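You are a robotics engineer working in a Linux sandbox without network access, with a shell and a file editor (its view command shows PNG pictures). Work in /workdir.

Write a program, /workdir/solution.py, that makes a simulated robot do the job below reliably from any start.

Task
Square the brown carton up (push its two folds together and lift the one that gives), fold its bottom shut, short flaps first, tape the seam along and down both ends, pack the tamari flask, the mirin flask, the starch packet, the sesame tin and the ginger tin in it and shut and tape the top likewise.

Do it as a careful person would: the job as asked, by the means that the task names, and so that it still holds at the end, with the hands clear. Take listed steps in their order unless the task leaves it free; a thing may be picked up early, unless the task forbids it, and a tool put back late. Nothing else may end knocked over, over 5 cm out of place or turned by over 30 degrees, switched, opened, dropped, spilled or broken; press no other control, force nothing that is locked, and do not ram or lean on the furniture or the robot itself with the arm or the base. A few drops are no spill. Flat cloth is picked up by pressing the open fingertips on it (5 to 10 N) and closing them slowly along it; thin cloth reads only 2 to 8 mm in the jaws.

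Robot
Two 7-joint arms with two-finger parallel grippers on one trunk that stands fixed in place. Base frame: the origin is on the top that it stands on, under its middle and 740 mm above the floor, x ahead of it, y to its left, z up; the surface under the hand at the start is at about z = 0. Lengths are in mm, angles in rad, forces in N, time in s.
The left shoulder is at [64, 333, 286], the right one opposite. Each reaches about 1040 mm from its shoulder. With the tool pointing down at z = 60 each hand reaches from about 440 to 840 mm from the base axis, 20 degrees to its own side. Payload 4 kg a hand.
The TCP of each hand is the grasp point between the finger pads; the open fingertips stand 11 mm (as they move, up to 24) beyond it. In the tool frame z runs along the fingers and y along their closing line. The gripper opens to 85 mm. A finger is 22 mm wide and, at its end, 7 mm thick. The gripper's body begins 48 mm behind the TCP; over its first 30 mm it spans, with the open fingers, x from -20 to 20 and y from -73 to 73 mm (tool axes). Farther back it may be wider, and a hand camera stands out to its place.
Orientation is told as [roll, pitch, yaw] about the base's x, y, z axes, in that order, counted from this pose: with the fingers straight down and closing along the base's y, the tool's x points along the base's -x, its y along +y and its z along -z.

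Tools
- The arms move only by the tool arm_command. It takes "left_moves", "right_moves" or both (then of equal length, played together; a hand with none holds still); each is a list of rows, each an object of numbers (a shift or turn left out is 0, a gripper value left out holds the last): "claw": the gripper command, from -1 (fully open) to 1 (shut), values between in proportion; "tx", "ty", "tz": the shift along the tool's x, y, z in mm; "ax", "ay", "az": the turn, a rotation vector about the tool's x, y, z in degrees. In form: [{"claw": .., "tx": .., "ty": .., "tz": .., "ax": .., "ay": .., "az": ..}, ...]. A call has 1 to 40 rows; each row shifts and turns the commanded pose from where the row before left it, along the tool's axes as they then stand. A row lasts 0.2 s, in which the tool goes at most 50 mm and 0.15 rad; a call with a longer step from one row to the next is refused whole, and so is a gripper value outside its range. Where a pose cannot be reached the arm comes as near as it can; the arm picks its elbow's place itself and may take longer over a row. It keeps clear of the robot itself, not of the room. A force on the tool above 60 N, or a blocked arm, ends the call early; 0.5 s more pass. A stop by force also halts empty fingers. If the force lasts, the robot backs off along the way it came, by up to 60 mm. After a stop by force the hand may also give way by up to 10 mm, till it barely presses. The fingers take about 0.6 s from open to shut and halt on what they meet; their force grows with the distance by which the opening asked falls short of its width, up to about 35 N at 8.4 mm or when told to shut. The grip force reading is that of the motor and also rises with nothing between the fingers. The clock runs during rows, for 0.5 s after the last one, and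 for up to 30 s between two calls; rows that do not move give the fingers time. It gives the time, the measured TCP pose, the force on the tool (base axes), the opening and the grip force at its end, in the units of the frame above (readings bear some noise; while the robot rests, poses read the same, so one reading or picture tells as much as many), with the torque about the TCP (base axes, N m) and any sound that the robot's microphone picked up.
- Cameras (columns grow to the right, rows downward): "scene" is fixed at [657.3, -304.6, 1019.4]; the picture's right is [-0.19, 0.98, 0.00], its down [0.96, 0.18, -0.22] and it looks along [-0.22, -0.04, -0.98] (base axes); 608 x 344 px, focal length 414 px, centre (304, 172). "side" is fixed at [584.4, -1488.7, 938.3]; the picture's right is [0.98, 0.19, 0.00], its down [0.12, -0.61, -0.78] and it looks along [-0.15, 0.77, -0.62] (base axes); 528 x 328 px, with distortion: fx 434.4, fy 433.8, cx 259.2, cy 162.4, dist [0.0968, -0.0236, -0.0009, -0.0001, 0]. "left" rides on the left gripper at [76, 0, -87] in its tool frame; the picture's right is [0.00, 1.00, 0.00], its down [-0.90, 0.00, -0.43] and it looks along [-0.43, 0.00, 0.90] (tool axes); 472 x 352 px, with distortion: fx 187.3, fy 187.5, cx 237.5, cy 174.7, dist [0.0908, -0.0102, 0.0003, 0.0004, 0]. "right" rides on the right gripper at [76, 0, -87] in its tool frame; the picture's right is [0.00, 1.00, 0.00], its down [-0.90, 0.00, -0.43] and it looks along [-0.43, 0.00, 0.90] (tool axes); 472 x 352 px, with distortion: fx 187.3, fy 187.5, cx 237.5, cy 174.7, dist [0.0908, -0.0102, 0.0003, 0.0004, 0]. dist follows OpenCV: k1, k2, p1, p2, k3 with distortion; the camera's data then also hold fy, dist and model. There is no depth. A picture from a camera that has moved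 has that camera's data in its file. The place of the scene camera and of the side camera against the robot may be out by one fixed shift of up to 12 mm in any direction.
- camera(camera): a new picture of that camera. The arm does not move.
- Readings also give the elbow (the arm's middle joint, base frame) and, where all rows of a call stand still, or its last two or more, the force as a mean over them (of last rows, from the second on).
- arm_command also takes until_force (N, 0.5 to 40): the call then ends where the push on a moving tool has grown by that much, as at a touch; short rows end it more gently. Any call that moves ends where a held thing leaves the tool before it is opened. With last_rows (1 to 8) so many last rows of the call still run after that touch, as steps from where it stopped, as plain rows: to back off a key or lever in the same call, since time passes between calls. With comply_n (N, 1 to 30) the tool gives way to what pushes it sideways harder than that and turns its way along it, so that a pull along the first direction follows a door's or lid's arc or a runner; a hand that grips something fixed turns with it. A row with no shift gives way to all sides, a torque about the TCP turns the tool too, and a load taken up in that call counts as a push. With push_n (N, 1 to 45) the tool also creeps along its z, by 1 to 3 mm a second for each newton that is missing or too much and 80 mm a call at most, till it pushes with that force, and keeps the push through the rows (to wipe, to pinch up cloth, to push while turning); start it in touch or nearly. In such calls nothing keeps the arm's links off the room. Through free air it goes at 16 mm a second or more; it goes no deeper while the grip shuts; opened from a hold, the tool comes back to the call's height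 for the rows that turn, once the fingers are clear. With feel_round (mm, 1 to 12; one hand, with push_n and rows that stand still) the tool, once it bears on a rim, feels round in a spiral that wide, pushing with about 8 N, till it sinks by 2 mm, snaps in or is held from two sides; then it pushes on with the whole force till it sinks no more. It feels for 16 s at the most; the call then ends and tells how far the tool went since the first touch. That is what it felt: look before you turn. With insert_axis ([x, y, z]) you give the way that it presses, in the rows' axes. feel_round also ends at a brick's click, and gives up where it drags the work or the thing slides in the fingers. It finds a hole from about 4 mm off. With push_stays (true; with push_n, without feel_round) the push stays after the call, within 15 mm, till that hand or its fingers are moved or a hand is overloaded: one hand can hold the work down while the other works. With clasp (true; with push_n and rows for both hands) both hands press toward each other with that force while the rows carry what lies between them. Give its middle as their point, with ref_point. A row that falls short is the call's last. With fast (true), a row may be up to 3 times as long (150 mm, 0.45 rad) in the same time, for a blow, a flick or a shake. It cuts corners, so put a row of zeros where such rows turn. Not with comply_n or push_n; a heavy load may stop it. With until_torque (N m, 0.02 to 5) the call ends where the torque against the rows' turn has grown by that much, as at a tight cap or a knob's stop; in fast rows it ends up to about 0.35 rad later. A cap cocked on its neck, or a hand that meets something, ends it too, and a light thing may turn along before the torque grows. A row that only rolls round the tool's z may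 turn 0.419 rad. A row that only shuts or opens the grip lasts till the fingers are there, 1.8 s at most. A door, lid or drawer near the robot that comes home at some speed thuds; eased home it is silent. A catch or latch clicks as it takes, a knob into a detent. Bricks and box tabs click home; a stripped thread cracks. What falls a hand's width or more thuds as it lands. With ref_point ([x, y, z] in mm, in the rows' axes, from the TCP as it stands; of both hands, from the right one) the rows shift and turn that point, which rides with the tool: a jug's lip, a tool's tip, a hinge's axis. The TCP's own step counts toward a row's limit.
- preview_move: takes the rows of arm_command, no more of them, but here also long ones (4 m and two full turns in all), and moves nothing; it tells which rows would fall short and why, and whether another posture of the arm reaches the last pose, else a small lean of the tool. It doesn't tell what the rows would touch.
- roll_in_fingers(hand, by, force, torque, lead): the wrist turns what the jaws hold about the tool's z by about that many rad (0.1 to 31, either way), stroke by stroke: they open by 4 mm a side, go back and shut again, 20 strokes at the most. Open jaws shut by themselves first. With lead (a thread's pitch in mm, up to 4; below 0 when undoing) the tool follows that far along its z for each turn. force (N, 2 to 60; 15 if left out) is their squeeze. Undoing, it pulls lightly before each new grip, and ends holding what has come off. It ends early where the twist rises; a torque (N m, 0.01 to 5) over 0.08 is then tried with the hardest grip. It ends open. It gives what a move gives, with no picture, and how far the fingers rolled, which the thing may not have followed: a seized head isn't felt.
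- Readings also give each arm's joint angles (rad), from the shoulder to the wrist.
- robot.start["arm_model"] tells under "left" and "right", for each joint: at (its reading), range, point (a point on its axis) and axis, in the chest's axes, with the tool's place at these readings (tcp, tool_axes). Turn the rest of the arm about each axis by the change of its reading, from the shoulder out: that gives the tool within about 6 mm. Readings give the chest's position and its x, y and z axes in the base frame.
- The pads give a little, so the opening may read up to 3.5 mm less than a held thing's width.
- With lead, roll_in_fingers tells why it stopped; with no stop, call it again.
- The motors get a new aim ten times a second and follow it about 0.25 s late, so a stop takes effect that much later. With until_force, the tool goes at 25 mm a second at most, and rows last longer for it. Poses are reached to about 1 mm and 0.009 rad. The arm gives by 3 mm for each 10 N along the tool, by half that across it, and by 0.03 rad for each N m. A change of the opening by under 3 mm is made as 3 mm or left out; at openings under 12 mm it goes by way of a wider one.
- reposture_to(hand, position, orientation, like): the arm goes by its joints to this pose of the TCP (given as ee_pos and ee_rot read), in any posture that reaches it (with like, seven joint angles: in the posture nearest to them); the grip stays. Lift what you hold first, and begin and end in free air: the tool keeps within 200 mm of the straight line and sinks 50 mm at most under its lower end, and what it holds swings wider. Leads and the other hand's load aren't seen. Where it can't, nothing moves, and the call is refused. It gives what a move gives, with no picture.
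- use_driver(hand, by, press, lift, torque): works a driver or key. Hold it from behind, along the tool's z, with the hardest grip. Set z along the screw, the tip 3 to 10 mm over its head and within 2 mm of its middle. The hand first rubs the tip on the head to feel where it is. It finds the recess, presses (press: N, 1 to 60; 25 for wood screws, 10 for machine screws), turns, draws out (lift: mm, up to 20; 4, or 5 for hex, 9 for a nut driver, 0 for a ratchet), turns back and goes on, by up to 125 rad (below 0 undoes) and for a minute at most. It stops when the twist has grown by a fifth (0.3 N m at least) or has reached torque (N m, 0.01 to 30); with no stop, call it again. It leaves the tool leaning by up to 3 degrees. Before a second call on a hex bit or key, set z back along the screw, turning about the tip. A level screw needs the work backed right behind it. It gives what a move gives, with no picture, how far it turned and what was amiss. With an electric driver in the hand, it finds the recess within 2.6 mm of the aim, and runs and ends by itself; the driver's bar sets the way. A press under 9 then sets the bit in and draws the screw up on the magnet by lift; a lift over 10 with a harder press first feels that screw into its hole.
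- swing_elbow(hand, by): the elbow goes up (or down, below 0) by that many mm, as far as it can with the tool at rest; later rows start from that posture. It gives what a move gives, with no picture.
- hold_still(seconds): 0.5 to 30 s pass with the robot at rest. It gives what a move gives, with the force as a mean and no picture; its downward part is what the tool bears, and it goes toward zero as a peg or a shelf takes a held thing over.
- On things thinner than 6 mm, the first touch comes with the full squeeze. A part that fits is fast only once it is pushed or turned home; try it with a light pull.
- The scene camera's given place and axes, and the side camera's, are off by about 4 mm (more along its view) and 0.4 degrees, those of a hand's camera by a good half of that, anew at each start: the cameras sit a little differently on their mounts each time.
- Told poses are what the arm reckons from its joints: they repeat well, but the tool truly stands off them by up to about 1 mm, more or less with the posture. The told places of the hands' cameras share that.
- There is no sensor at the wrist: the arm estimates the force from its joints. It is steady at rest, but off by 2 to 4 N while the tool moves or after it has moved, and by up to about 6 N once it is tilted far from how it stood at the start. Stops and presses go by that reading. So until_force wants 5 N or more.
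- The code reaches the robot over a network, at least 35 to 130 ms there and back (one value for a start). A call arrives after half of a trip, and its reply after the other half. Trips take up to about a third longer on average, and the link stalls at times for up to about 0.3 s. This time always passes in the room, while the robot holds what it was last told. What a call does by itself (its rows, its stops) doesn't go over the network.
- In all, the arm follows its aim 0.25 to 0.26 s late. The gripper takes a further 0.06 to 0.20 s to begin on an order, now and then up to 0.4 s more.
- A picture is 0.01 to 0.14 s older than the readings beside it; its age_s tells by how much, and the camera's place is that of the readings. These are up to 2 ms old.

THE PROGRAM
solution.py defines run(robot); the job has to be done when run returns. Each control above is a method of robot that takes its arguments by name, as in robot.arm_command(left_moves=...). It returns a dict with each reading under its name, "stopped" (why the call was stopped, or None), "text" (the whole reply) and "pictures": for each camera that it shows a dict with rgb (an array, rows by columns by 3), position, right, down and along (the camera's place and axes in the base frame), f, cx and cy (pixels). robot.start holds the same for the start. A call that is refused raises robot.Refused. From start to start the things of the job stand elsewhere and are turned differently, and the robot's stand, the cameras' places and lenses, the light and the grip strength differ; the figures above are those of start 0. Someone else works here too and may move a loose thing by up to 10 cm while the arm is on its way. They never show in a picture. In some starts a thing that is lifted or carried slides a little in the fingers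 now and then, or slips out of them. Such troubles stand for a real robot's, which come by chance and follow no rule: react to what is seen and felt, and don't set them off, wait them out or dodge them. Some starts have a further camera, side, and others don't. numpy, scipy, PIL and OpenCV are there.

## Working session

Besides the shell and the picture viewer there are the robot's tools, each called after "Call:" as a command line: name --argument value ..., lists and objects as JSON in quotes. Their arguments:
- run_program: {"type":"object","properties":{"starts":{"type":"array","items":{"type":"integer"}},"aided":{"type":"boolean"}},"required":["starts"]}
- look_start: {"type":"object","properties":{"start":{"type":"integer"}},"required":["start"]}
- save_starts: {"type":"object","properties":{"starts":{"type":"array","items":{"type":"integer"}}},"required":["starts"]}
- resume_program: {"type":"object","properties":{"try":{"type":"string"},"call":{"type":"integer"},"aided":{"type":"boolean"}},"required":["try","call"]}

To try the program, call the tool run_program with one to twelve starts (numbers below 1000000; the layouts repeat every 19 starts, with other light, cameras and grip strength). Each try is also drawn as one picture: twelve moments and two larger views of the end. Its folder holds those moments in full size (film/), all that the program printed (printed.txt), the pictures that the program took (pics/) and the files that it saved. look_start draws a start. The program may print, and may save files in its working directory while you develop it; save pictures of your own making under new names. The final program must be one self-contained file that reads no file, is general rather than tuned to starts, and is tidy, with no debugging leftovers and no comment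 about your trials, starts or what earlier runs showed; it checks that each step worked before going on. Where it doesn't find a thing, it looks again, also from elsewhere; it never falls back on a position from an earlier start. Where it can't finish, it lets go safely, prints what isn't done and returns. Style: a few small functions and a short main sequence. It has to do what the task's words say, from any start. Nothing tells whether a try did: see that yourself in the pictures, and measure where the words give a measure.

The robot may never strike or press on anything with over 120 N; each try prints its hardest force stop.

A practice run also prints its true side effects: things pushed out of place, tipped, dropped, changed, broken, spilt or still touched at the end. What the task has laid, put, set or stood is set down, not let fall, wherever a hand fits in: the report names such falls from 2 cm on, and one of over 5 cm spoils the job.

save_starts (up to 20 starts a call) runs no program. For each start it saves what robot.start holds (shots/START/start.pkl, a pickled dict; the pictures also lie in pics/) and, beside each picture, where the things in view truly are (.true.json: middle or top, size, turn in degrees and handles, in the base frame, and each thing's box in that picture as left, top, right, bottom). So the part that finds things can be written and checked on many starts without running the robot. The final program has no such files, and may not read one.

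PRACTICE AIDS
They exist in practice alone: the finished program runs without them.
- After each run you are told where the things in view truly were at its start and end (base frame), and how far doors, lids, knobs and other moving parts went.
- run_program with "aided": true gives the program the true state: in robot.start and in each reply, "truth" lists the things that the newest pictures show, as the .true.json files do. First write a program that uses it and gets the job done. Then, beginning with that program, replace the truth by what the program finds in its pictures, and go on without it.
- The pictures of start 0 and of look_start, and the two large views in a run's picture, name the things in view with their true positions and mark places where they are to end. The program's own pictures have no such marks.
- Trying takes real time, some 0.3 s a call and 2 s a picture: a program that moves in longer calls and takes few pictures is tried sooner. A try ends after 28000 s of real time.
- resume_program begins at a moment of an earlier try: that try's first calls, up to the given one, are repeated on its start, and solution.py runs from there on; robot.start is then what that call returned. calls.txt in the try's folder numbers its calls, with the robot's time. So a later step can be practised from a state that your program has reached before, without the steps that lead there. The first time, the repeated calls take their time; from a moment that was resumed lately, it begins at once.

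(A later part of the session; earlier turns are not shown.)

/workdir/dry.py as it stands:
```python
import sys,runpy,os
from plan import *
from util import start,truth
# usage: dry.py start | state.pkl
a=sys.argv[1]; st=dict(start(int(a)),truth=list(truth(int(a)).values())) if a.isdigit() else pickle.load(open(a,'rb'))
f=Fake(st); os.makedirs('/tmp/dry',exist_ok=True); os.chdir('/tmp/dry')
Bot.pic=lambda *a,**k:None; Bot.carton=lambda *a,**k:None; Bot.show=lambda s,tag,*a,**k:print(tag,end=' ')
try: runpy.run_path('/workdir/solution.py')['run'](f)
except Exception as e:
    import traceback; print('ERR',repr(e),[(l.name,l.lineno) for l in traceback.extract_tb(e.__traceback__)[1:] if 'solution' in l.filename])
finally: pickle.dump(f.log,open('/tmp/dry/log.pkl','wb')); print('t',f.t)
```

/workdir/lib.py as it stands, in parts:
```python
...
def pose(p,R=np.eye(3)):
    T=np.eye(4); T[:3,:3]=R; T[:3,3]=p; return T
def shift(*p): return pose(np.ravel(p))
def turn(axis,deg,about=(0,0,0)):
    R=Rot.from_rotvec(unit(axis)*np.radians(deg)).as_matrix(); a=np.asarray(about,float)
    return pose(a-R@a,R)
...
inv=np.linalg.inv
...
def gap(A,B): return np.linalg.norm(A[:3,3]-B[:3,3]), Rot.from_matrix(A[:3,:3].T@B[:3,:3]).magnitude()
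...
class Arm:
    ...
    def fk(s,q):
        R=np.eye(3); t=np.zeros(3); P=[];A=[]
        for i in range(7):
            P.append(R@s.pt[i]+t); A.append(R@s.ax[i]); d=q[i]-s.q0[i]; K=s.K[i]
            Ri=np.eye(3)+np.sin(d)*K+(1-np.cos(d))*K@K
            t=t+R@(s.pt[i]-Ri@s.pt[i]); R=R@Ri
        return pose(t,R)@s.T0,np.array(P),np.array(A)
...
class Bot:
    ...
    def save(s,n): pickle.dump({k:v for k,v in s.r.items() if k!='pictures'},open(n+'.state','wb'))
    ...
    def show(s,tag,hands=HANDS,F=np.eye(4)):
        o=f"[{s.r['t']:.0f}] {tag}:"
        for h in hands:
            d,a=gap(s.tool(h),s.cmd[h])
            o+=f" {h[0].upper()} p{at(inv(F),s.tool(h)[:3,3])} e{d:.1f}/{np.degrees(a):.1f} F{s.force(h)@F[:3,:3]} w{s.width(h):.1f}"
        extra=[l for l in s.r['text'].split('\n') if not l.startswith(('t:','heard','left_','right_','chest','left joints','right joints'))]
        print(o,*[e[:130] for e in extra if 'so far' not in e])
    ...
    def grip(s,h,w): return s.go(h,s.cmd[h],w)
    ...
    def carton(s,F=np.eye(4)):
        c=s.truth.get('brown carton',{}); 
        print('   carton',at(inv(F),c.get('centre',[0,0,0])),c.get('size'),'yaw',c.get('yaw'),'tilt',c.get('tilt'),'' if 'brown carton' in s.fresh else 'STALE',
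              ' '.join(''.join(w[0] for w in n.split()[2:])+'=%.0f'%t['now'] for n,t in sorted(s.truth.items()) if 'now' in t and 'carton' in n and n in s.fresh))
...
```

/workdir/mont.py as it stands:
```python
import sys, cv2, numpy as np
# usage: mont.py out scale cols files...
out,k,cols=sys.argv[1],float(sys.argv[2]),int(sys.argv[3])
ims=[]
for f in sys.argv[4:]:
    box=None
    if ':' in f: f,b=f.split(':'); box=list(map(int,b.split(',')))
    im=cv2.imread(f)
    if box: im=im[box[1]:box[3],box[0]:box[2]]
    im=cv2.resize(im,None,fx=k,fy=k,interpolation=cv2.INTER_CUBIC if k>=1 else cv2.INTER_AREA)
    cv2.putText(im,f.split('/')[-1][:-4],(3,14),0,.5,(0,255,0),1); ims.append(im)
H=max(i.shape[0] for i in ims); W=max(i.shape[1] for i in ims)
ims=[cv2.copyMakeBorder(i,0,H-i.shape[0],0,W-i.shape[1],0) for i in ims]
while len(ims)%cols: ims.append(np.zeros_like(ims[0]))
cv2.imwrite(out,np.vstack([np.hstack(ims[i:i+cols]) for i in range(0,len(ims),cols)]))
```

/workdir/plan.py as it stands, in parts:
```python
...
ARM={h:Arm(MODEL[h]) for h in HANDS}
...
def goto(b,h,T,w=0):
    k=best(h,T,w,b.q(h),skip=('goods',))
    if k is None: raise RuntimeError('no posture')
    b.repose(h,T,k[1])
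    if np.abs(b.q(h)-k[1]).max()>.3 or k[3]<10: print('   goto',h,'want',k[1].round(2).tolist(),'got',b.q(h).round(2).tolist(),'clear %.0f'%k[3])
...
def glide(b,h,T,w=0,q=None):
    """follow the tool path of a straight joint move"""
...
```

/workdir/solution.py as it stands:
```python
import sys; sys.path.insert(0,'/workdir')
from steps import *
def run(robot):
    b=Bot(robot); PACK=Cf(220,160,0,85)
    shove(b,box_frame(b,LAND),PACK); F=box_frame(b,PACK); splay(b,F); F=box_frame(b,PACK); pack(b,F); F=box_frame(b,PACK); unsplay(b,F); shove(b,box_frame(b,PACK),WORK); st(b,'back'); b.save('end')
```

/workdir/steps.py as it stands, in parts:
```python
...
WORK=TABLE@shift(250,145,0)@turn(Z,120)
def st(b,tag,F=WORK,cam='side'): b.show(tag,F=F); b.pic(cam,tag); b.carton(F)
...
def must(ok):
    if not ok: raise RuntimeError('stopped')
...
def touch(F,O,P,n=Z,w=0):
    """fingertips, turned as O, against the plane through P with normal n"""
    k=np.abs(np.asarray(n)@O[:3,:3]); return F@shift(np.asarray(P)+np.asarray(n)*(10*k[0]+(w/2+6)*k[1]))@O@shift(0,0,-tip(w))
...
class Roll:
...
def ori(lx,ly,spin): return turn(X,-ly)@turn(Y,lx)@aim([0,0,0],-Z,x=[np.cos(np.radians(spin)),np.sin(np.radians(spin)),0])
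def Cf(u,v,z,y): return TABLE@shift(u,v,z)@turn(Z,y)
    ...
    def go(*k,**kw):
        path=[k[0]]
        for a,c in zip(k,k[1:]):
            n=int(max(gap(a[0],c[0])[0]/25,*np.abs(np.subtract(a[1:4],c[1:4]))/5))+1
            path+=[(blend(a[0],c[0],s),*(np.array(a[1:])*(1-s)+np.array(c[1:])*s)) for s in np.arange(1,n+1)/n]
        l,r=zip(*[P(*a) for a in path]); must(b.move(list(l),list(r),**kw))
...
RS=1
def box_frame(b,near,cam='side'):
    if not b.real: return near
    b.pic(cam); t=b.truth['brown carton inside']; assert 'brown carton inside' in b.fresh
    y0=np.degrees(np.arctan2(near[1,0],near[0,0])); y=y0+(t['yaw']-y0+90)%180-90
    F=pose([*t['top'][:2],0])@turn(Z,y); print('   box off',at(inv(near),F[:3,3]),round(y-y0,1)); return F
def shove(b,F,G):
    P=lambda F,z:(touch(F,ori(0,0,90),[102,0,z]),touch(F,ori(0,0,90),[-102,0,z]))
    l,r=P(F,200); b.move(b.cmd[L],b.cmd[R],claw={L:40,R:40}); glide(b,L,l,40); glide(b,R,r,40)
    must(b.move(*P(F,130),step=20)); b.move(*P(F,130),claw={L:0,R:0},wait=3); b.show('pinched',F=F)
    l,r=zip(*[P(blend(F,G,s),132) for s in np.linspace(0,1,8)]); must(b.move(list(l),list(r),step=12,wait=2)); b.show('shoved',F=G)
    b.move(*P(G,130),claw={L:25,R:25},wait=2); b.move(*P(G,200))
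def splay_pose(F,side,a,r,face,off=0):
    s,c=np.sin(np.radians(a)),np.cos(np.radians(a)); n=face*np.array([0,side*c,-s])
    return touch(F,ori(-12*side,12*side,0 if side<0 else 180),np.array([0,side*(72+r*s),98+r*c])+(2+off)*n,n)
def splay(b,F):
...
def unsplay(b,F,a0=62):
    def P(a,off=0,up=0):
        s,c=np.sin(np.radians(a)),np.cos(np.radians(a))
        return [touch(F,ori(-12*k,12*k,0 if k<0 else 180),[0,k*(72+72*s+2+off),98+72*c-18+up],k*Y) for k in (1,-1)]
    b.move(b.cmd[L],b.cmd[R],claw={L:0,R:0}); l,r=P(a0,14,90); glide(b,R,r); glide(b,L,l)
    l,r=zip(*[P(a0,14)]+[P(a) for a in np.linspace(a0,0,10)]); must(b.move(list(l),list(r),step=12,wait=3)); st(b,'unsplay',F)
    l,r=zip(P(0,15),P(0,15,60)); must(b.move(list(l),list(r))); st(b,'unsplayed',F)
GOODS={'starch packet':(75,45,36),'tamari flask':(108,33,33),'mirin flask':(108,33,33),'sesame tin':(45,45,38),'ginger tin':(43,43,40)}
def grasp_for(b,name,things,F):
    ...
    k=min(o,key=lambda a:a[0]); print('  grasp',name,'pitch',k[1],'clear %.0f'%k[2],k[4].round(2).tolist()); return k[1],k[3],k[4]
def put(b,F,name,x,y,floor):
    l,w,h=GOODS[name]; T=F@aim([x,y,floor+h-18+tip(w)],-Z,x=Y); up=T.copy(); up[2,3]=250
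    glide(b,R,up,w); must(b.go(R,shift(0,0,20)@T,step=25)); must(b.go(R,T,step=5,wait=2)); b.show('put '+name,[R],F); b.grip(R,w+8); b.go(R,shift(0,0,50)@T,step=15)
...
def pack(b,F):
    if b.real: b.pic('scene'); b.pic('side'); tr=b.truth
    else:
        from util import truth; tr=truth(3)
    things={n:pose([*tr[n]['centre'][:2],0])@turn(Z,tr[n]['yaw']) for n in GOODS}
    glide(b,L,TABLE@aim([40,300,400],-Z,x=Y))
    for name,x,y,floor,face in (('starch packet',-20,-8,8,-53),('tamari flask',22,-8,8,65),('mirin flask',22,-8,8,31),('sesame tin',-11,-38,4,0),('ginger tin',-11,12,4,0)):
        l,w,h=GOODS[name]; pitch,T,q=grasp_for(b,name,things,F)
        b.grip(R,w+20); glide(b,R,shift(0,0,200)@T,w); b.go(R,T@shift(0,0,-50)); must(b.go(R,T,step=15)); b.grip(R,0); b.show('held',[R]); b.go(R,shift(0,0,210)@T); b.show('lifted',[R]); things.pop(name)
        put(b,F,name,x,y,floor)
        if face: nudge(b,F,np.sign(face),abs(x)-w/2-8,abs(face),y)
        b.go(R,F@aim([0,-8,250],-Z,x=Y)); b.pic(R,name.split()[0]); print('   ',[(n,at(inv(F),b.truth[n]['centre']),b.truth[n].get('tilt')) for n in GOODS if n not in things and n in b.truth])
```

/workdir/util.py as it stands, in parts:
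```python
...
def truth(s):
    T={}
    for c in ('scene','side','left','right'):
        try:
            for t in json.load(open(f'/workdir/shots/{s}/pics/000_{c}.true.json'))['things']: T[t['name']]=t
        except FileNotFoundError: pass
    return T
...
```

```bash
cd /workdir; cat > t6.py <<'E'
from plan import *
import glob
D=[]
for f in sorted(glob.glob('runs/*/paths.log')):
    with open(f,'rb') as fh:
        while True:
            try: D+=pickle.load(fh)
            except EOFError: break
def sim(h,q,seq,W,mode,g):
    A=ARM[h]; q=q.copy(); off=inv(seq[0])@A.fk(q)[0]
    for T in seq[1:]:
        for k in range(2):
            F,P,Ax=A.fk(q); Tt=T@off
            e=np.r_[(Tt[:3,3]-F[:3,3])/300,Rot.from_matrix(Tt[:3,:3]@F[:3,:3].T).as_rotvec()]
            J=np.vstack([np.cross(Ax,F[:3,3]-P).T/300,Ax.T]); K=W[:,None]*J.T@np.linalg.inv((J*W)@J.T+1e-4*np.eye(6))
            d=K@e
            if k==0 and g:
                n=np.linalg.svd(J)[2][-1]
                if mode=='mid': v=-(q-A.rng.mean(1))/np.ptp(A.rng,axis=1)**2*25
                elif mode=='q3': v=-q*np.array([0,0,1,0,0,0,0])
                elif mode=='up': v=np.r_[np.cross(Ax[:3],P[3]-P[:3])[:,2]/300,0,0,0,0]
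                d+=g*n*(n@v)
            q=q+d
    return q
S=[]
for h,q0,seq,q1 in D:
    if len(seq)>4 and gap(ARM[h].fk(q1)[0],seq[-1])[0]<15 and np.abs(q1-q0).max()>.25: S.append((h,q0,seq,q1))
print(len(D),len(S)); S=S[::2]
for W in ([1]*7,[1,1,1,1,3,3,3],[1,1,1,1,1,1,10],[1,1,1,1,10,10,10]):
    for mode,g in (('',0),('mid',.02),('q3',.03),('up',.05),('up',.15)):
        E=[np.abs(sim(h,q0,seq,np.array(W,float),mode,g)-q1)[2] for h,q0,seq,q1 in S]
        print(W,mode,g,np.round([np.median(E),np.mean(E),np.percentile(E,90),max(E)],3).tolist())
E
python t6.py
```

```text
271 60
[1, 1, 1, 1, 1, 1, 1]  0 [0.013, 0.017, 0.034, 0.051]
[1, 1, 1, 1, 1, 1, 1] mid 0.02 [0.058, 0.105, 0.234, 0.327]
[1, 1, 1, 1, 1, 1, 1] q3 0.03 [0.08, 0.13, 0.305, 0.62]
[1, 1, 1, 1, 1, 1, 1] up 0.05 [0.047, 0.072, 0.152, 0.317]
[1, 1, 1, 1, 1, 1, 1] up 0.15 [0.065, 0.159, 0.37, 0.656]
[1, 1, 1, 1, 3, 3, 3]  0 [0.061, 0.09, 0.253, 0.315]
[1, 1, 1, 1, 3, 3, 3] mid 0.02 [0.101, 0.153, 0.375, 0.504]
[1, 1, 1, 1, 3, 3, 3] q3 0.03 [0.092, 0.184, 0.509, 0.794]
[1, 1, 1, 1, 3, 3, 3] up 0.05 [0.084, 0.137, 0.398, 0.54]
[1, 1, 1, 1, 3, 3, 3] up 0.15 [0.159, 0.215, 0.572, 0.81]
[1, 1, 1, 1, 1, 1, 10]  0 [0.073, 0.132, 0.416, 0.488]
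[1, 1, 1, 1, 1, 1, 10] mid 0.02 [0.097, 0.18, 0.492, 0.696]
[1, 1, 1, 1, 1, 1, 10] q3 0.03 [0.095, 0.211, 0.699, 0.85]
[1, 1, 1, 1, 1, 1, 10] up 0.05 [0.08, 0.168, 0.526, 0.68]
[1, 1, 1, 1, 1, 1, 10] up 0.15 [0.117, 0.234, 0.673, 0.963]
[1, 1, 1, 1, 10, 10, 10]  0 [0.092, 0.129, 0.405, 0.434]
[1, 1, 1, 1, 10, 10, 10] mid 0.02 [0.09, 0.179, 0.472, 0.604]
[1, 1, 1, 1, 10, 10, 10] q3 0.03 [0.114, 0.216, 0.627, 0.856]
[1, 1, 1, 1, 10, 10, 10] up 0.05 [0.101, 0.172, 0.504, 0.625]
[1, 1, 1, 1, 10, 10, 10] up 0.15 [0.179, 0.244, 0.656, 0.897]
```

```bash
cd /workdir; python - <<'E'
s=open('steps.py').read()
s=s.replace('''def box_frame(b,near,cam='side'):
    if not b.real: return near
    b.pic(cam); t''','''def watch(eye,target):
    d=np.subtract(target,eye); return TABLE@aim(eye,d,y=Z)@turn(X,-10)@inv(CAM)
VIEW={L:watch([130,340,430],[235,150,90]),R:watch([430,60,430],[235,150,90])}
NV=[0]
def box_frame(b,near,order=(L,R)):
    for h in order: b.grip(h,85); goto(b,h,VIEW[h],85)
    if not b.real: return near
    NV[0]+=1
    for h in HANDS: b.pic(h,f'view{NV[0]}{h}')
    t''')
a=s.index('def shove'); t=s[a:].replace('glide(','goto('); s=s[:a]+t
s=s.replace("(touch(F,ori(0,0,90),[102,0,z]),touch","(touch(F,ori(0,0,270),[102,0,z]),touch")
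s=s.replace("goto(b,L,l,40); goto(b,R,r,40)","goto(b,R,r,40); goto(b,L,l,40)")
s=s.replace("goto(b,R,shift(TABLE[:3,0]*150)@r); goto(b,L,l); b.go(R,r)","goto(b,L,l); goto(b,R,r)")
s=s.replace("    goto(b,L,TABLE@aim([40,300,400],-Z,x=Y))\n","    goto(b,L,TABLE@aim([60,270,400],-Z,x=Y))\n")
open('steps.py','w').write(s)
E
python dry.py runs/049_start3/end.state 2>&1 | grep -v -e Warn -e q0= | sed 's/\[(.*//' | cut -c1-200
```

```text
   ! 7 r.joint 20 [0.86, 0.11, 0.0, 2.33, -0.0, 0.7, 1.41]
   ! 8 r.joint 20 [0.86, 0.11, 0.0, 2.33, -0.0, 0.7, 1.41]
pinched    ! 9 r.joint 21 [0.86, 0.11, 0.0, 2.33, -0.0, 0.71, 1.41]
shoved    ! 10 r.joint 22 [0.98, 0.13, -0.06, 2.31, 0.01, 0.7, 1.22]
   ! 19 l.joint 17 [1.49, 0.31, 0.06, 2.36, 0.6, 0.49, 0.45]; r.leaflet2 14; l.cups 13
splayed    ! 20 l.cups 21; l.joint 19 [1.47, 0.27, 0.03, 2.34, 0.56, 0.54, 0.49]; r.leaflet2 14
rest   grasp starch packet pitch 0 clear 24 [0.16, 0.5, -0.0, 2.41, 0.0, 0.23, 0.37]
   ! 28 r.joint 17 [0.15, 0.34, 0.0, 2.36, -0.0, 0.44, 0.37]
   ! 29 r.goods -20; r.joint 12 [0.15, 0.5, 0.0, 2.41, -0.0, 0.23, 0.38]
   ! 30 r.goods -24; r.joint 12 [0.15, 0.5, 0.0, 2.41, -0.0, 0.23, 0.38]
held    ! 31 r.goods 15; r.joint 16 [0.16, 0.36, 0.0, 2.37, -0.0, 0.41, 0.37]
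lifted put starch packet nudged     
  grasp tamari flask pitch 16 clear 26 [-1.1, 0.56, -0.0, 2.4, -0.45, 0.43, -0.3]
   ! 43 r.joint 20 [-1.14, 0.41, -0.01, 2.33, -0.3, 0.64, -0.44]; r.goods 22
   ! 44 r.goods -25; r.joint 13 [-1.16, 0.56, -0.07, 2.4, -0.37, 0.42, -0.38]
   ! 45 r.goods -24; r.joint 13 [-1.16, 0.56, -0.07, 2.4, -0.37, 0.42, -0.38]
held    ! 46 r.goods 12; r.joint 16 [-1.12, 0.42, -0.02, 2.37, -0.32, 0.59, -0.44]
lifted put tamari flask    ! 53 r.joint 19 [1.08, 0.58, 0.17, 2.34, 0.03, -0.11, 1.28]
nudged    ! 54 r.joint 15 [1.11, 0.55, 0.18, 2.39, 0.02, -0.13, 1.28]
    
  grasp mirin flask pitch 16 clear 42 [-0.37, 0.58, -0.0, 2.32, -0.23, 0.52, -0.2]
   ! 58 r.goods 22
   ! 59 r.goods -25; r.joint 21 [-0.39, 0.58, -0.03, 2.32, -0.2, 0.51, -0.23]
   ! 60 r.goods -24; r.joint 21 [-0.39, 0.58, -0.03, 2.32, -0.2, 0.51, -0.23]
held    ! 61 r.goods 12; r.joint 24 [-0.38, 0.45, -0.01, 2.29, -0.18, 0.67, -0.26]
lifted put mirin flask nudged     
  grasp sesame tin pitch 8 clear 27 [0.23, 0.56, 0.0, 2.24, -0.41, 0.29, -1.8]
   ! 74 r.goods -19
   ! 75 r.goods -25
held    ! 76 r.goods 16
lifted put sesame tin     
  grasp ginger tin pitch 8 clear 28 [-0.09, 0.68, 0.0, 1.89, -0.26, 0.57, -1.49]
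   ! 86 r.goods -17
   ! 87 r.goods -24
held    ! 88 r.goods 18
lifted put ginger tin     
   ! 98 r.arms 23
   ! 102 r.leaflet2 10; l.joint 13 [1.54, 0.19, 0.02, 2.4, 0.54, 0.59, 0.45]; l.cups 1
unsplay unsplayed    ! 111 r.joint 22 [1.04, 0.13, 0.0, 2.31, -0.0, 0.7, 1.24]
   ! 112 r.joint 22 [1.04, 0.13, 0.0, 2.31, -0.0, 0.7, 1.24]
pinched    ! 113 r.joint 19 [0.85, 0.1, 0.05, 2.34, -0.01, 0.7, 1.87]
shoved    ! 114 r.joint 20 [0.75, 0.11, 0.07, 2.33, -0.01, 0.7, 2.22]
back t 240.8999999999983
```

```bash
cd /workdir; python - <<'E'
s=open('steps.py').read()
s=s.replace("ori(-12*side,12*side,0 if side<0 else 180)","ori(-12*(side>0),12*side,0 if side<0 else 180)").replace("ori(-12*k,12*k,0 if k<0 else 180)","ori(-12*(k>0),10*k,0 if k<0 else 180)")
s=s.replace("(('starch packet',-20,-8,8,-53),('tamari flask',22,-8,8,65),('mirin flask',22,-8,8,31),('sesame tin',-11,-38,4,0),('ginger tin',-11,12,4,0))","(('starch packet',20,-8,8,53),('tamari flask',-22,-8,8,-65),('mirin flask',-22,-8,8,-31),('sesame tin',11,-38,4,0),('ginger tin',11,12,4,0))")
open('steps.py','w').write(s)
E
sed -i 's/Cf(220,160,0,85)/Cf(220,175,0,85)/' solution.py; python dry.py runs/049_start3/end.state 2>&1 | grep -v -e Warn -e q0= | sed 's/\[(.*//; s/r.goods -*[0-9]*//' | cut -c1-200 | grep -v '! [0-9]* *$'
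```

```text
   ! 7 r.joint 20 [0.86, 0.11, 0.0, 2.33, -0.0, 0.7, 1.41]
   ! 8 r.joint 20 [0.86, 0.11, 0.0, 2.33, -0.0, 0.7, 1.41]
pinched    ! 9 r.joint 21 [0.86, 0.11, 0.0, 2.33, -0.0, 0.71, 1.41]
shoved    ! 19 l.joint 15 [1.45, 0.29, 0.06, 2.38, 0.62, 0.47, 0.47]; l.cups 13
splayed    ! 20 l.cups 21; l.joint 17 [1.43, 0.25, 0.04, 2.36, 0.58, 0.52, 0.52]
rest   grasp starch packet pitch 0 clear 24 [0.16, 0.5, -0.0, 2.41, 0.0, 0.23, 0.37]
   ! 28 r.joint 17 [0.15, 0.34, 0.0, 2.36, -0.0, 0.44, 0.37]
   ! 29 ; r.joint 12 [0.15, 0.5, 0.0, 2.41, -0.0, 0.23, 0.38]
   ! 30 ; r.joint 12 [0.15, 0.5, 0.0, 2.41, -0.0, 0.23, 0.38]
held    ! 31 ; r.joint 16 [0.16, 0.36, 0.0, 2.37, -0.0, 0.41, 0.37]
lifted put starch packet nudged     
  grasp tamari flask pitch 16 clear 26 [-1.1, 0.56, -0.0, 2.4, -0.45, 0.43, -0.3]
   ! 43 r.joint 20 [-1.14, 0.41, -0.01, 2.33, -0.3, 0.64, -0.44]; 
   ! 44 ; r.joint 13 [-1.16, 0.56, -0.07, 2.4, -0.37, 0.42, -0.38]
   ! 45 ; r.joint 13 [-1.16, 0.56, -0.07, 2.4, -0.37, 0.42, -0.38]
held    ! 46 ; r.joint 16 [-1.12, 0.42, -0.02, 2.37, -0.32, 0.59, -0.44]
lifted put tamari flask nudged     
  grasp mirin flask pitch 16 clear 42 [-0.37, 0.58, -0.0, 2.32, -0.23, 0.52, -0.2]
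   ! 59 ; r.joint 21 [-0.39, 0.58, -0.03, 2.32, -0.2, 0.51, -0.23]
   ! 60 ; r.joint 21 [-0.39, 0.58, -0.03, 2.32, -0.2, 0.51, -0.23]
held    ! 61 ; r.joint 24 [-0.38, 0.45, -0.01, 2.29, -0.18, 0.67, -0.26]
lifted put mirin flask nudged     
  grasp sesame tin pitch 8 clear 27 [0.23, 0.56, 0.0, 2.24, -0.41, 0.29, -1.8]
lifted put sesame tin     
  grasp ginger tin pitch 8 clear 28 [-0.09, 0.68, 0.0, 1.89, -0.26, 0.57, -1.49]
lifted put ginger tin     
   ! 96 l.arms 14
   ! 97 r.arms 14
   ! 98 r.arms 14
   ! 102 l.joint 13 [1.47, 0.18, 0.02, 2.4, 0.49, 0.59, 0.57]; r.leaflet2 20; l.cups 1
unsplay unsplayed pinched    ! 113 r.joint 20 [0.77, 0.1, 0.04, 2.33, -0.01, 0.71, 2.07]
shoved    ! 114 r.joint 20 [0.73, 0.11, 0.05, 2.33, -0.01, 0.7, 2.21]
back t 240.8999999999983
```

Call:
resume_program --try "049_start3" --call 135 --aided true

```text
start 3: the program ran to its end; ended at 621 s after 138 calls; force stops 0; side effects: none; picture: runs/050_start3/film.png
truly, at the start (base frame, mm): brown carton middle [422.0, -502.0, 2.0], turned -53.0 degrees; tamari flask middle [211.0, -491.0, 17.0], turned -105.0 degrees; brown carton inside top [389.0, -527.0, 74.0], turned -53.0 degrees; mirin flask middle [281.0, -375.0, 17.0], turned -45.0 degrees; starch packet middle [331.0, -287.0, 18.0], turned 30.0 degrees; sesame tin middle [398.0, -211.0, 19.0], turned -22.0 degrees; ginger tin middle [503.0, -323.0, 20.0], turned -163.0 degrees; brown carton left wall middle [404.0, -478.0, 8.0], turned to 2.0 degrees (shut 90.0, open 0.0); brown carton left bottom flap middle [340.0, -526.0, 8.0], turned to 0.0 degrees (shut 90.0, open 0.0); brown carton left top flap middle [468.0, -430.0, 8.0], turned to 0.0 degrees (shut 90.0, open 0.0); brown carton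 front bottom flap middle [355.0, -552.0, 2.0], turned to 0.0 degrees (shut 90.0, open 0.0); brown carton front top flap middle [490.0, -452.0, 2.0], turned to 0.0 degrees (shut 90.0, open 0.0); brown carton back wall middle [506.0, -614.0, 11.0], turned to 178.0 degrees (shut 90.0, open 0.0); brown carton back bottom flap middle [439.0, -664.0, 11.0], turned to 0.0 degrees (shut 90.0, open 0.0); brown carton back top flap middle [573.0, -564.0, 11.0], turned to 0.0 degrees (shut 90.0, open 0.0); brown carton right wall middle [524.0, -639.0, 4.0], turned to 2.0 degrees (shut 90.0, open 0.0)
truly, at the end (base frame, mm): brown carton middle [211.0, -56.0, 50.0], turned 74.0 degrees; tamari flask middle [274.0, -113.0, 24.0], turned 165.0 degrees; brown carton inside top [280.0, -76.0, 8.0], turned 74.0 degrees; mirin flask middle [288.0, -83.0, 20.0], turned 165.0 degrees; starch packet middle [308.0, -2.0, 25.0], turned 165.0 degrees; sesame tin middle [328.0, -54.0, 46.0], turned -92.0 degrees; ginger tin middle [277.0, -41.0, 46.0], turned 113.0 degrees; brown carton right top flap middle [310.0, 23.0, 130.0], turned to 0.3 degrees (shut 90.0, open 0.0); brown carton left top flap middle [252.0, -172.0, 130.0], turned to 0.1 degrees (shut 90.0, open 0.0); brown carton front top flap middle [201.0, -53.0, 132.0], turned to -17.2 degrees (shut 90.0, open 0.0); brown carton back top flap middle [360.0, -96.0, 132.0], turned to -16.0 degrees (shut 90.0, open 0.0); brown carton right wall middle [310.0, 23.0, 50.0], turned to 88.4 degrees (shut 90.0, open 0.0); brown carton left wall middle [252.0, -172.0, 50.0], turned to 88.4 degrees (shut 90.0, open 0.0); brown carton back wall middle [350.0, -93.0, 50.0], turned to 91.6 degrees (shut 90.0, open 0.0); brown carton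 right bottom flap middle [300.0, -11.0, 6.0], turned to 89.7 degrees (shut 90.0, open 0.0); brown carton left bottom flap middle [261.0, -138.0, 6.0], turned to 89.7 degrees (shut 90.0, open 0.0)
truly, parts that move: brown carton left wall turns from 90 (shut) to 0 (open) degrees: 2 at the start, 2 to 88.4 on the way, 88.4 at the end; brown carton left bottom flap turns from 90 (shut) to 0 (open) degrees: 0 at the start, 0 to 89.9 on the way, 89.7 at the end; brown carton left top flap turns from 90 (shut) to 0 (open) degrees: 0 at the start, -0.4 to 0.1 on the way, 0.1 at the end; brown carton front bottom flap turns from 90 (shut) to 0 (open) degrees: 0 at the start, 0 to 90.3 on the way, 90 at the end; brown carton front top flap turns from 90 (shut) to 0 (open) degrees: 0 at the start, -104.8 to 2.7 on the way, -17.2 at the end; brown carton back wall turns from 90 (shut) to 0 (open) degrees: 178 at the start, 91.6 to 178 on the way, 91.6 at the end; brown carton back bottom flap turns from 90 (shut) to 0 (open) degrees: 0 at the start, 0 to 90.3 on the way, 90 at the end; brown carton back top flap turns from 90 (shut) to 0 (open) degrees: 0 at the start, -100.9 to 3.1 on the way, -16 at the end
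[ 6.8 -6.9 23.6] w32.8
[467] nudged: R p[-13.2  -7.   54.3] e15.0/1.7 F[10.3  0.8 20.9] w0.0
    [('starch packet', array([44.9, -5.9, 25. ]), 0), ('tamari flask', array([-69.6,  -1.4,  24. ]), 0), ('mirin flask', array([-34.7,  -7.1,  20. ]), 0)]
  grasp sesame tin pitch 8 clear 27 [0.23, 0.56, 0.0, 2.24, -0.41, 0.29, -1.8]
[487] held: R p[ 396.9 -214.3   41.7] e0.9/0.2 F[ 0.1 -0.6 -0.3] w44.8
[489] lifted: R p[ 395.7 -214.2  251. ] e1.3/0.2 F[-0.5 -1.1 -0.2] w44.8
[503] put sesame tin: R p[ 13.5 -37.5  62.8] e17.7/2.7 F[-8.7 -3.5 41. ] w44.4
    [('starch packet', array([52.1, -6.4, 25. ]), 0), ('tamari flask', array([-63.1,  -2.8,  24. ]), 0), ('mirin flask', array([-29. ,  -7.8,  20. ]), 0), ('sesame tin', array([  8.4, -39.6,  47. ]), 48)]
  grasp ginger tin pitch 8 clear 28 [-0.09, 0.68, 0.0, 1.89, -0.26, 0.57, -1.49]
[522] held: R p[ 502.4 -325.8   43.6] e0.3/0.3 F[ 0.6 -0.5  1.4] w42.8
[524] lifted: R p[ 501.5 -326.2  253.6] e0.9/0.3 F[-0.1 -0.6 -0.7] w42.8
[537] put ginger tin: R p[14.7 13.4 63.6] e16.5/2.2 F[-4.7 -2.7 35.1] w42.0
    [('starch packet', array([52.9, -7. , 25. ]), 0), ('tamari flask', array([-61.7,  -2.6,  24. ]), 0), ('mirin flask', array([-29. ,  -7.8,  20. ]), 0), ('sesame tin', array([  8.4, -39.6,  47. ]), 49), ('ginger tin', array([ 6.3, 12.9, 47. ]), 49)]
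   box off [-29.5  16.7   0. ] -3.0
[578] unsplay: L p[ -5.3  85.2 174.9] e0.9/0.1 F[0.1 0.1 0.5] w0.0 R p[  0.  -85.  175.7] e1.0/0.3 F[-1.2 -2.7  0. ] w0.0
   carton [-0.  71.4 50. ] [200.0, 96.0, 4.0] yaw 37.0 tilt 90  bbf=90 btf=3 bw=92 fbf=90 ftf=3 ltf=-0 lw=88 rtf=-2 rw=88
[579] unsplayed: L p[ -5.6 100.3 234.8] e1.2/0.2 F[ 0.6 -1.5  1. ] w0.0 R p[ -0.2 -99.4 235.5] e0.4/0.3 F[ 1.5 -1.   0.7] w0.0
   carton [-0.  71.4 50. ] [200.0, 96.0, 4.0] yaw 37.0 tilt 90  bbf=90 btf=-16 bw=92 fbf=90 ftf=-17 ltf=-0 lw=88 rtf=-2 rw=88
   box off [-29.5  16.7   0. ] -3.0
   goto right want [1.15, -0.02, 0.0, 2.18, 0.0, 0.99, 1.07] got [0.76, -0.01, -0.37, 2.17, -0.01, 0.99, 1.09] clear 96
[614] pinched: L p[102.6  -0.3 154.2] e0.8/0.2 F[ 0.7 -1.4  1. ] w3.6 R p[-101.6    0.2  153.5] e0.5/0.1 F[0.9 0.1 0.6] w3.6
[618] shoved: L p[102.1  -0.6 155.3] e0.8/0.3 F[ 0.1 -0.8 -2.1] w3.6 R p[-102.2    0.6  155.9] e0.6/0.2 F[-0.2  0.5 -1. ] w3.6
[621] back: L p[102.3  -0.1 224.1] e0.4/0.5 F[ 0.2 -0.7 -0.7] w24.8 R p[-102.4   -0.3  224.5] e0.9/0.4 F[-0.4  1.1  0.5] w24.8
   carton [-0.1 70.7 50. ] [200.0, 96.0, 4.0] yaw 74.0 tilt 90  btf=-16 bw=92 ftf=-17 lbf=90 ltf=0 lw=88 rbf=90 rtf=0 rw=88
```

```bash
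cd /workdir; head -40 runs/050_start3/printed.txt | cut -c1-220; python mont.py v/m.png 1 3 runs/050_start3/{view1left,view1right,view3left,view3right,starch,mirin}.png
```

```text
   box off [-3.1  0.3  0. ] -0.0
[300] pinched: L p[101.8  -0.  153.5] e0.4/0.2 F[-1.  -0.2 -0.1] w3.6 R p[-102.4   -0.1  154.5] e0.8/0.1 F[ 0.1 -0.7  0.9] w3.6
[302] shoved: L p[101.5   0.5 155.5] e0.7/0.2 F[-0.1 -0.8 -0.3] w3.6 R p[-102.4    0.6  155.3] e0.8/0.2 F[-0.7 -1.  -1.1] w3.6
   box off [-2.   2.8  0. ] -2.0
[343] splayed: L p[ -5.7 128.  114. ] e2.6/0.3 F[-1.7 -1.6  7.2] w0.0 R p[   0.3 -128.6  110.8] e1.1/0.1 F[-0.5  0.5  4.9] w0.0
   carton [-1.6 82.4 50. ] [200.0, 96.0, 4.0] yaw 38.0 tilt 90  bbf=90 btf=-101 bw=92 fbf=90 ftf=-105 lbf=90 ltf=-0 lw=88 rtf=-0
[346] rest: L p[ -5.2 144.4 232.7] e0.7/0.2 F[ 0.6 -1.7  1. ] w0.0 R p[  -0.2 -146.   232.4] e0.8/0.1 F[ 1.6 -0.5 -0.9] w0.0
   carton [-1.6 82.4 50. ] [200.0, 96.0, 4.0] yaw 38.0 tilt 90  bbf=90 btf=-53 bw=92 fbf=90 ftf=-55 ltf=-0 lw=88 rtf=-0 rw=88
   box off [-3. 14.  0.] -2.0
  grasp starch packet pitch 0 clear 24 [0.16, 0.5, -0.0, 2.41, 0.0, 0.23, 0.37]
[379] held: R p[ 330.9 -287.    39.4] e0.2/0.2 F[ 2.3 -0.1  0.6] w44.4
[381] lifted: R p[ 330.3 -286.8  249.7] e0.9/0.2 F[ 0.5 -1.2 -0.5] w44.4
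[388] put starch packet: R p[19.9 -8.3 47.5] e0.4/0.2 F[ 0.2  0.2 -0.5] w44.4
[397] nudged: R p[41.2 -8.1 43.3] e0.3/0.1 F[-0.1 -0.7  0.9] w0.0
    [('starch packet', array([79.3, -7.4, 25. ]), 0)]
  grasp tamari flask pitch 16 clear 26 [-1.1, 0.56, -0.0, 2.4, -0.45, 0.43, -0.3]
[412] held: R p[ 209.3 -497.4   37. ] e0.3/0.3 F[-0.3 -1.7  0.1] w33.2
[414] lifted: R p[ 209.6 -496.7  247.4] e0.6/0.2 F[ 1.  -0.8 -1.4] w33.2
[424] put tamari flask: R p[-20.6  -6.9  49.2] e3.8/0.4 F[1.1 1.3 7.5] w32.8
[433] nudged: R p[-43.9  -7.2  50.4] e10.9/0.6 F[ 8.3 -1.7 17.8] w0.0
    [('starch packet', array([40.7, -6.4, 25. ]), 0), ('tamari flask', array([-55.7,  -4.7,  22. ]), 8)]
  grasp mirin flask pitch 16 clear 42 [-0.37, 0.58, -0.0, 2.32, -0.23, 0.52, -0.2]
[448] held: R p[ 285.4 -379.4   36.9] e0.1/0.3 F[ 0.5 -2.1  1. ] w33.2
[449] lifted: R p[ 285.2 -379.5  247.5] e0.6/0.2 F[ 2.4 -1.5 -1. ] w33.2
[459] put mirin flask: R p[-14.   -9.6  57.6] e14.3/0.8 F[ 6.8 -6.9 23.6] w32.8
[467] nudged: R p[-13.2  -7.   54.3] e15.0/1.7 F[10.3  0.8 20.9] w0.0
    [('starch packet', array([44.9, -5.9, 25. ]), 0), ('tamari flask', array([-69.6,  -1.4,  24. ]), 0), ('mirin flask', array([-34.7,  -7.1,  20. ]), 0)]
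  grasp sesame tin pitch 8 clear 27 [0.23, 0.56, 0.0, 2.24, -0.41, 0.29, -1.8]
[487] held: R p[ 396.9 -214.3   41.7] e0.9/0.2 F[ 0.1 -0.6 -0.3] w44.8
[489] lifted: R p[ 395.7 -214.2  251. ] e1.3/0.2 F[-0.5 -1.1 -0.2] w44.8
[503] put sesame tin: R p[ 13.5 -37.5  62.8] e17.7/2.7 F[-8.7 -3.5 41. ] w44.4
    [('starch packet', array([52.1, -6.4, 25. ]), 0), ('tamari flask', array([-63.1,  -2.8,  24. ]), 0), ('mirin flask', array([-29. ,  -7.8,  20. ]), 0), ('sesame tin', array([  8.4, -39.6,  47. ]), 48)]
  grasp ginger tin pitch 8 clear 28 [-0.09, 0.68, 0.0, 1.89, -0.26, 0.57, -1.49]
[522] held: R p[ 502.4 -325.8   43.6] e0.3/0.3 F[ 0.6 -0.5  1.4] w42.8
[524] lifted: R p[ 501.5 -326.2  253.6] e0.9/0.3 F[-0.1 -0.6 -0.7] w42.8
[537] put ginger tin: R p[14.7 13.4 63.6] e16.5/2.2 F[-4.7 -2.7 35.1] w42.0
    [('starch packet', array([52.9, -7. , 25. ]), 0), ('tamari flask', array([-61.7,  -2.6,  24. ]), 0), ('mirin flask', array([-29. ,  -7.8,  20. ]), 0), ('sesame tin', array([  8.4, -39.6,  47. ]), 49), ('ginger tin', 
   box off [-29.5  16.7   0. ] -3.0
[578] unsplay: L p[ -5.3  85.2 174.9] e0.9/0.1 F[0.1 0.1 0.5] w0.0 R p[  0.  -85.  175.7] e1.0/0.3 F[-1.2 -2.7  0. ] w0.0
   carton [-0.  71.4 50. ] [200.0, 96.0, 4.0] yaw 37.0 tilt 90  bbf=90 btf=3 bw=92 fbf=90 ftf=3 ltf=-0 lw=88 rtf=-2 rw=88
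```

View /workdir/v/m.png

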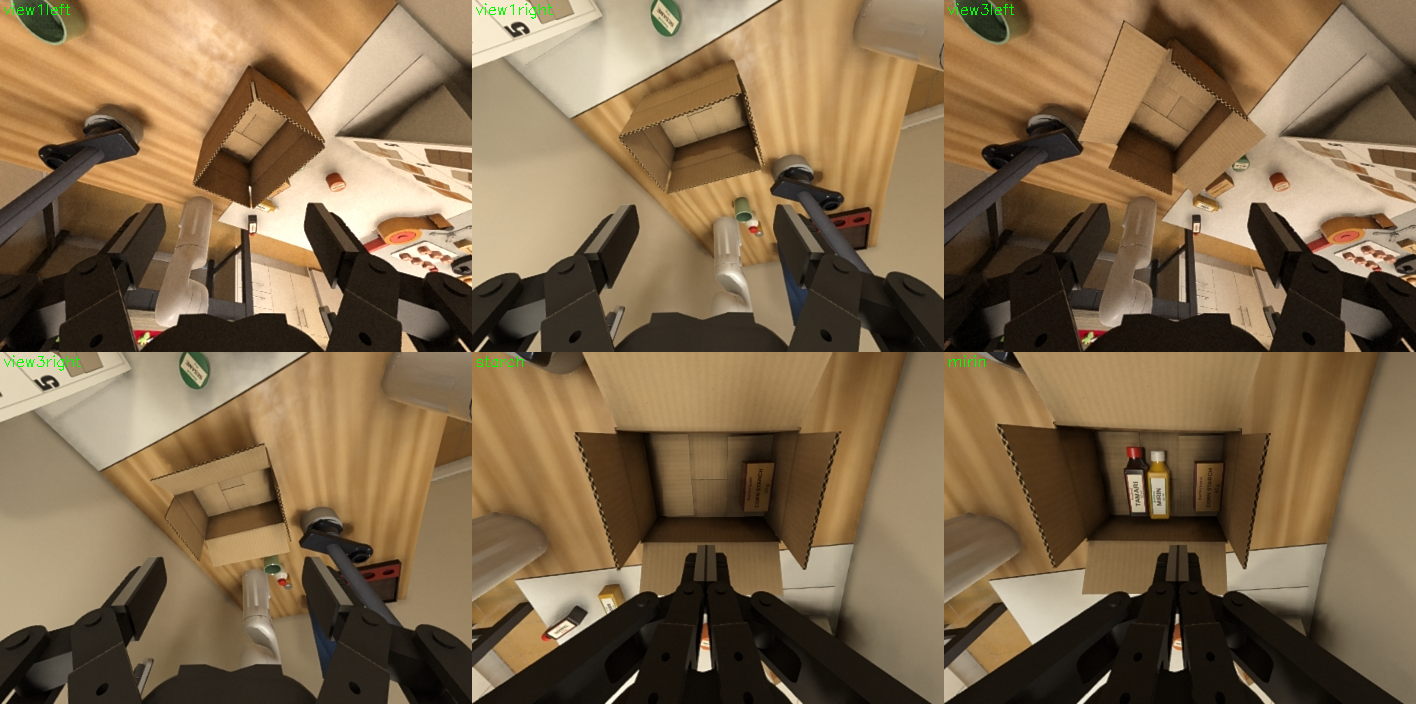

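```bash
cd /workdir; python - <<'E'
s=open('steps.py').read()
a=s.index('def put(')
s=s[:a]+'''def put(b,F,name,x,y,floor,spin,lean,slide=0):
    """lean about the tool's x, the wrist going toward the middle"""
    l,w,h=GOODS[name]; a=np.radians(abs(lean))
    O=ori(lean,0,90) if spin else ori(0,lean,0)
    T=F@shift(x,y,floor+h/2*np.cos(a)+w/2*np.sin(a))@O@shift(0,0,18-h/2-tip(w)); A=shift(F[:3,0]*slide)@T
    goto(b,R,A@shift(0,0,-215),w); must(b.go(R,[A@shift(0,0,-25)],step=25)); must(b.go(R,[A@shift(0,0,-4),T@shift(0,0,-4),T],step=5,wait=2)); b.show('put '+name,[R],F)
    b.grip(R,w+7); b.go(R,T@shift(0,0,-30),step=8); b.go(R,T@shift(0,0,-200))
def pack(b,F):
    if b.real: b.pic('scene'); b.pic('side'); tr=b.truth
    else:
        from util import truth; tr=truth(3)
    things={n:pose([*tr[n]['centre'][:2],0])@turn(Z,tr[n]['yaw']) for n in GOODS}
    goto(b,L,TABLE@aim([40,300,400],-Z,x=Y))
    for name,*k in (('tamari flask',69,-8,8,1,-22),('mirin flask',33,-8,8,1,0,-15),('starch packet',-62,-8,8,1,22),('sesame tin',-14,33,4,0,-20),('ginger tin',-14,-33,4,0,20)):
        l,w,h=GOODS[name]; pitch,T,q=grasp_for(b,name,things,F)
        b.grip(R,w+20); goto(b,R,shift(0,0,200)@T,w); b.go(R,T@shift(0,0,-50)); must(b.go(R,T,step=15)); b.grip(R,0); b.go(R,shift(0,0,210)@T); things.pop(name)
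        put(b,F,name,*k); b.pic(R,name.split()[0]); b.carton(F)
        if b.real: print('   ',[(n[:3],at(inv(F),b.truth[n]['centre']),b.truth[n].get('tilt')) for n in GOODS if n not in things and n in b.truth])
'''
open('steps.py','w').write(s)
E
cat > solution.py <<'E'
import sys; sys.path.insert(0,'/workdir')
from steps import *
def run(robot):
    b=Bot(robot); PACK=Cf(220,175,0,85)
    F=box_frame(b,PACK); pack(b,F); F=box_frame(b,PACK,(R,L)); unsplay(b,F); shove(b,box_frame(b,PACK),WORK); st(b,'back'); b.save('end')
E
python dry.py runs/049_start3/end.state 2>&1 | grep -v -e Warn -e q0= | sed 's/\[(.*//; s/r.goods -*[0-9]*//' | cut -c1-200 | grep -v '! [0-9]* *$'; awk '$2>340 && $2<366' runs/050_start3/calls.txt
```

```text
   ! 4 l.wall 16
  grasp tamari flask pitch 16 clear 26 [-1.1, 0.56, -0.0, 2.4, -0.45, 0.43, -0.3]
   ! 7 r.joint 20 [-1.14, 0.41, -0.01, 2.33, -0.3, 0.64, -0.44]; 
   ! 8 ; r.joint 13 [-1.16, 0.56, -0.07, 2.4, -0.37, 0.42, -0.38]
   ! 9 ; r.joint 13 [-1.16, 0.56, -0.07, 2.4, -0.37, 0.42, -0.38]
   ! 10 ; r.joint 16 [-1.12, 0.42, -0.02, 2.37, -0.32, 0.59, -0.44]
   ! 12 r.joint 21 [1.09, 0.34, 0.14, 2.32, 0.41, 0.12, 0.9]
   ! 13 r.joint 22 [1.13, 0.51, 0.23, 2.31, 0.43, -0.05, 0.88]
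put tamari flask    ! 14 r.joint 23 [1.14, 0.58, 0.25, 2.3, 0.43, -0.11, 0.88]
   ! 15 r.joint 22 [1.13, 0.48, 0.22, 2.31, 0.43, -0.02, 0.88]
   ! 16 r.joint 21 [1.08, 0.34, 0.14, 2.32, 0.43, 0.12, 0.89]
  grasp mirin flask pitch 16 clear 37 [-0.37, 0.58, -0.0, 2.32, -0.23, 0.52, -0.2]
   ! 20 ; r.joint 21 [-0.39, 0.58, -0.03, 2.32, -0.2, 0.51, -0.23]
   ! 21 ; r.joint 21 [-0.39, 0.58, -0.03, 2.32, -0.2, 0.51, -0.23]
   ! 22 ; r.joint 24 [-0.38, 0.45, -0.01, 2.29, -0.18, 0.67, -0.26]
put mirin flask   grasp starch packet pitch 0 clear 24 [0.16, 0.5, -0.0, 2.41, 0.0, 0.23, 0.37]
   ! 31 r.joint 17 [0.15, 0.34, 0.0, 2.36, -0.0, 0.44, 0.37]
   ! 32 ; r.joint 12 [0.15, 0.5, 0.0, 2.41, -0.0, 0.23, 0.38]
   ! 33 ; r.joint 12 [0.15, 0.5, 0.0, 2.41, -0.0, 0.23, 0.38]
   ! 34 ; r.joint 16 [0.16, 0.36, 0.0, 2.37, -0.0, 0.41, 0.37]
put starch packet   grasp sesame tin pitch 8 clear 27 [0.23, 0.56, 0.0, 2.24, -0.41, 0.29, -1.8]
put sesame tin   grasp ginger tin pitch 8 clear 28 [-0.09, 0.68, 0.0, 1.89, -0.26, 0.57, -1.49]
   ! 59 r.arms 12
   ! 60 r.arms 11
put ginger tin    ! 64 r.arms 11
   ! 65 r.arms 11
   ! 66 r.arms 11
   ! 72 l.joint 13 [1.47, 0.18, 0.02, 2.4, 0.49, 0.59, 0.57]; r.leaflet2 20; l.cups 1
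unsplay unsplayed pinched    ! 83 r.joint 20 [0.77, 0.1, 0.04, 2.33, -0.01, 0.71, 2.07]
shoved    ! 84 r.joint 20 [0.73, 0.11, 0.05, 2.33, -0.01, 0.7, 2.21]
back t 170.69999999999982
159 343.1 s arm_command
160 343.2 s camera
161 345.6 s arm_command
162 345.7 s camera
163 347.1 s arm_command
164 355.2 s reposture_to
165 356.8 s arm_command
166 363.0 s reposture_to
167 363.0 s camera
168 363.1 s camera
169 363.2 s camera
170 363.3 s camera
```

```bash
cd /workdir; sed -i 's/TABLE@aim(\[40,300,400\],-Z,x=Y)/TABLE@aim([-30,270,400],-Z,x=Y)/' steps.py; python dry.py runs/049_start3/end.state 2>&1 | grep -e arms -e wall -e mast -e ERR
```

```text
   ! 4 l.wall 16
```

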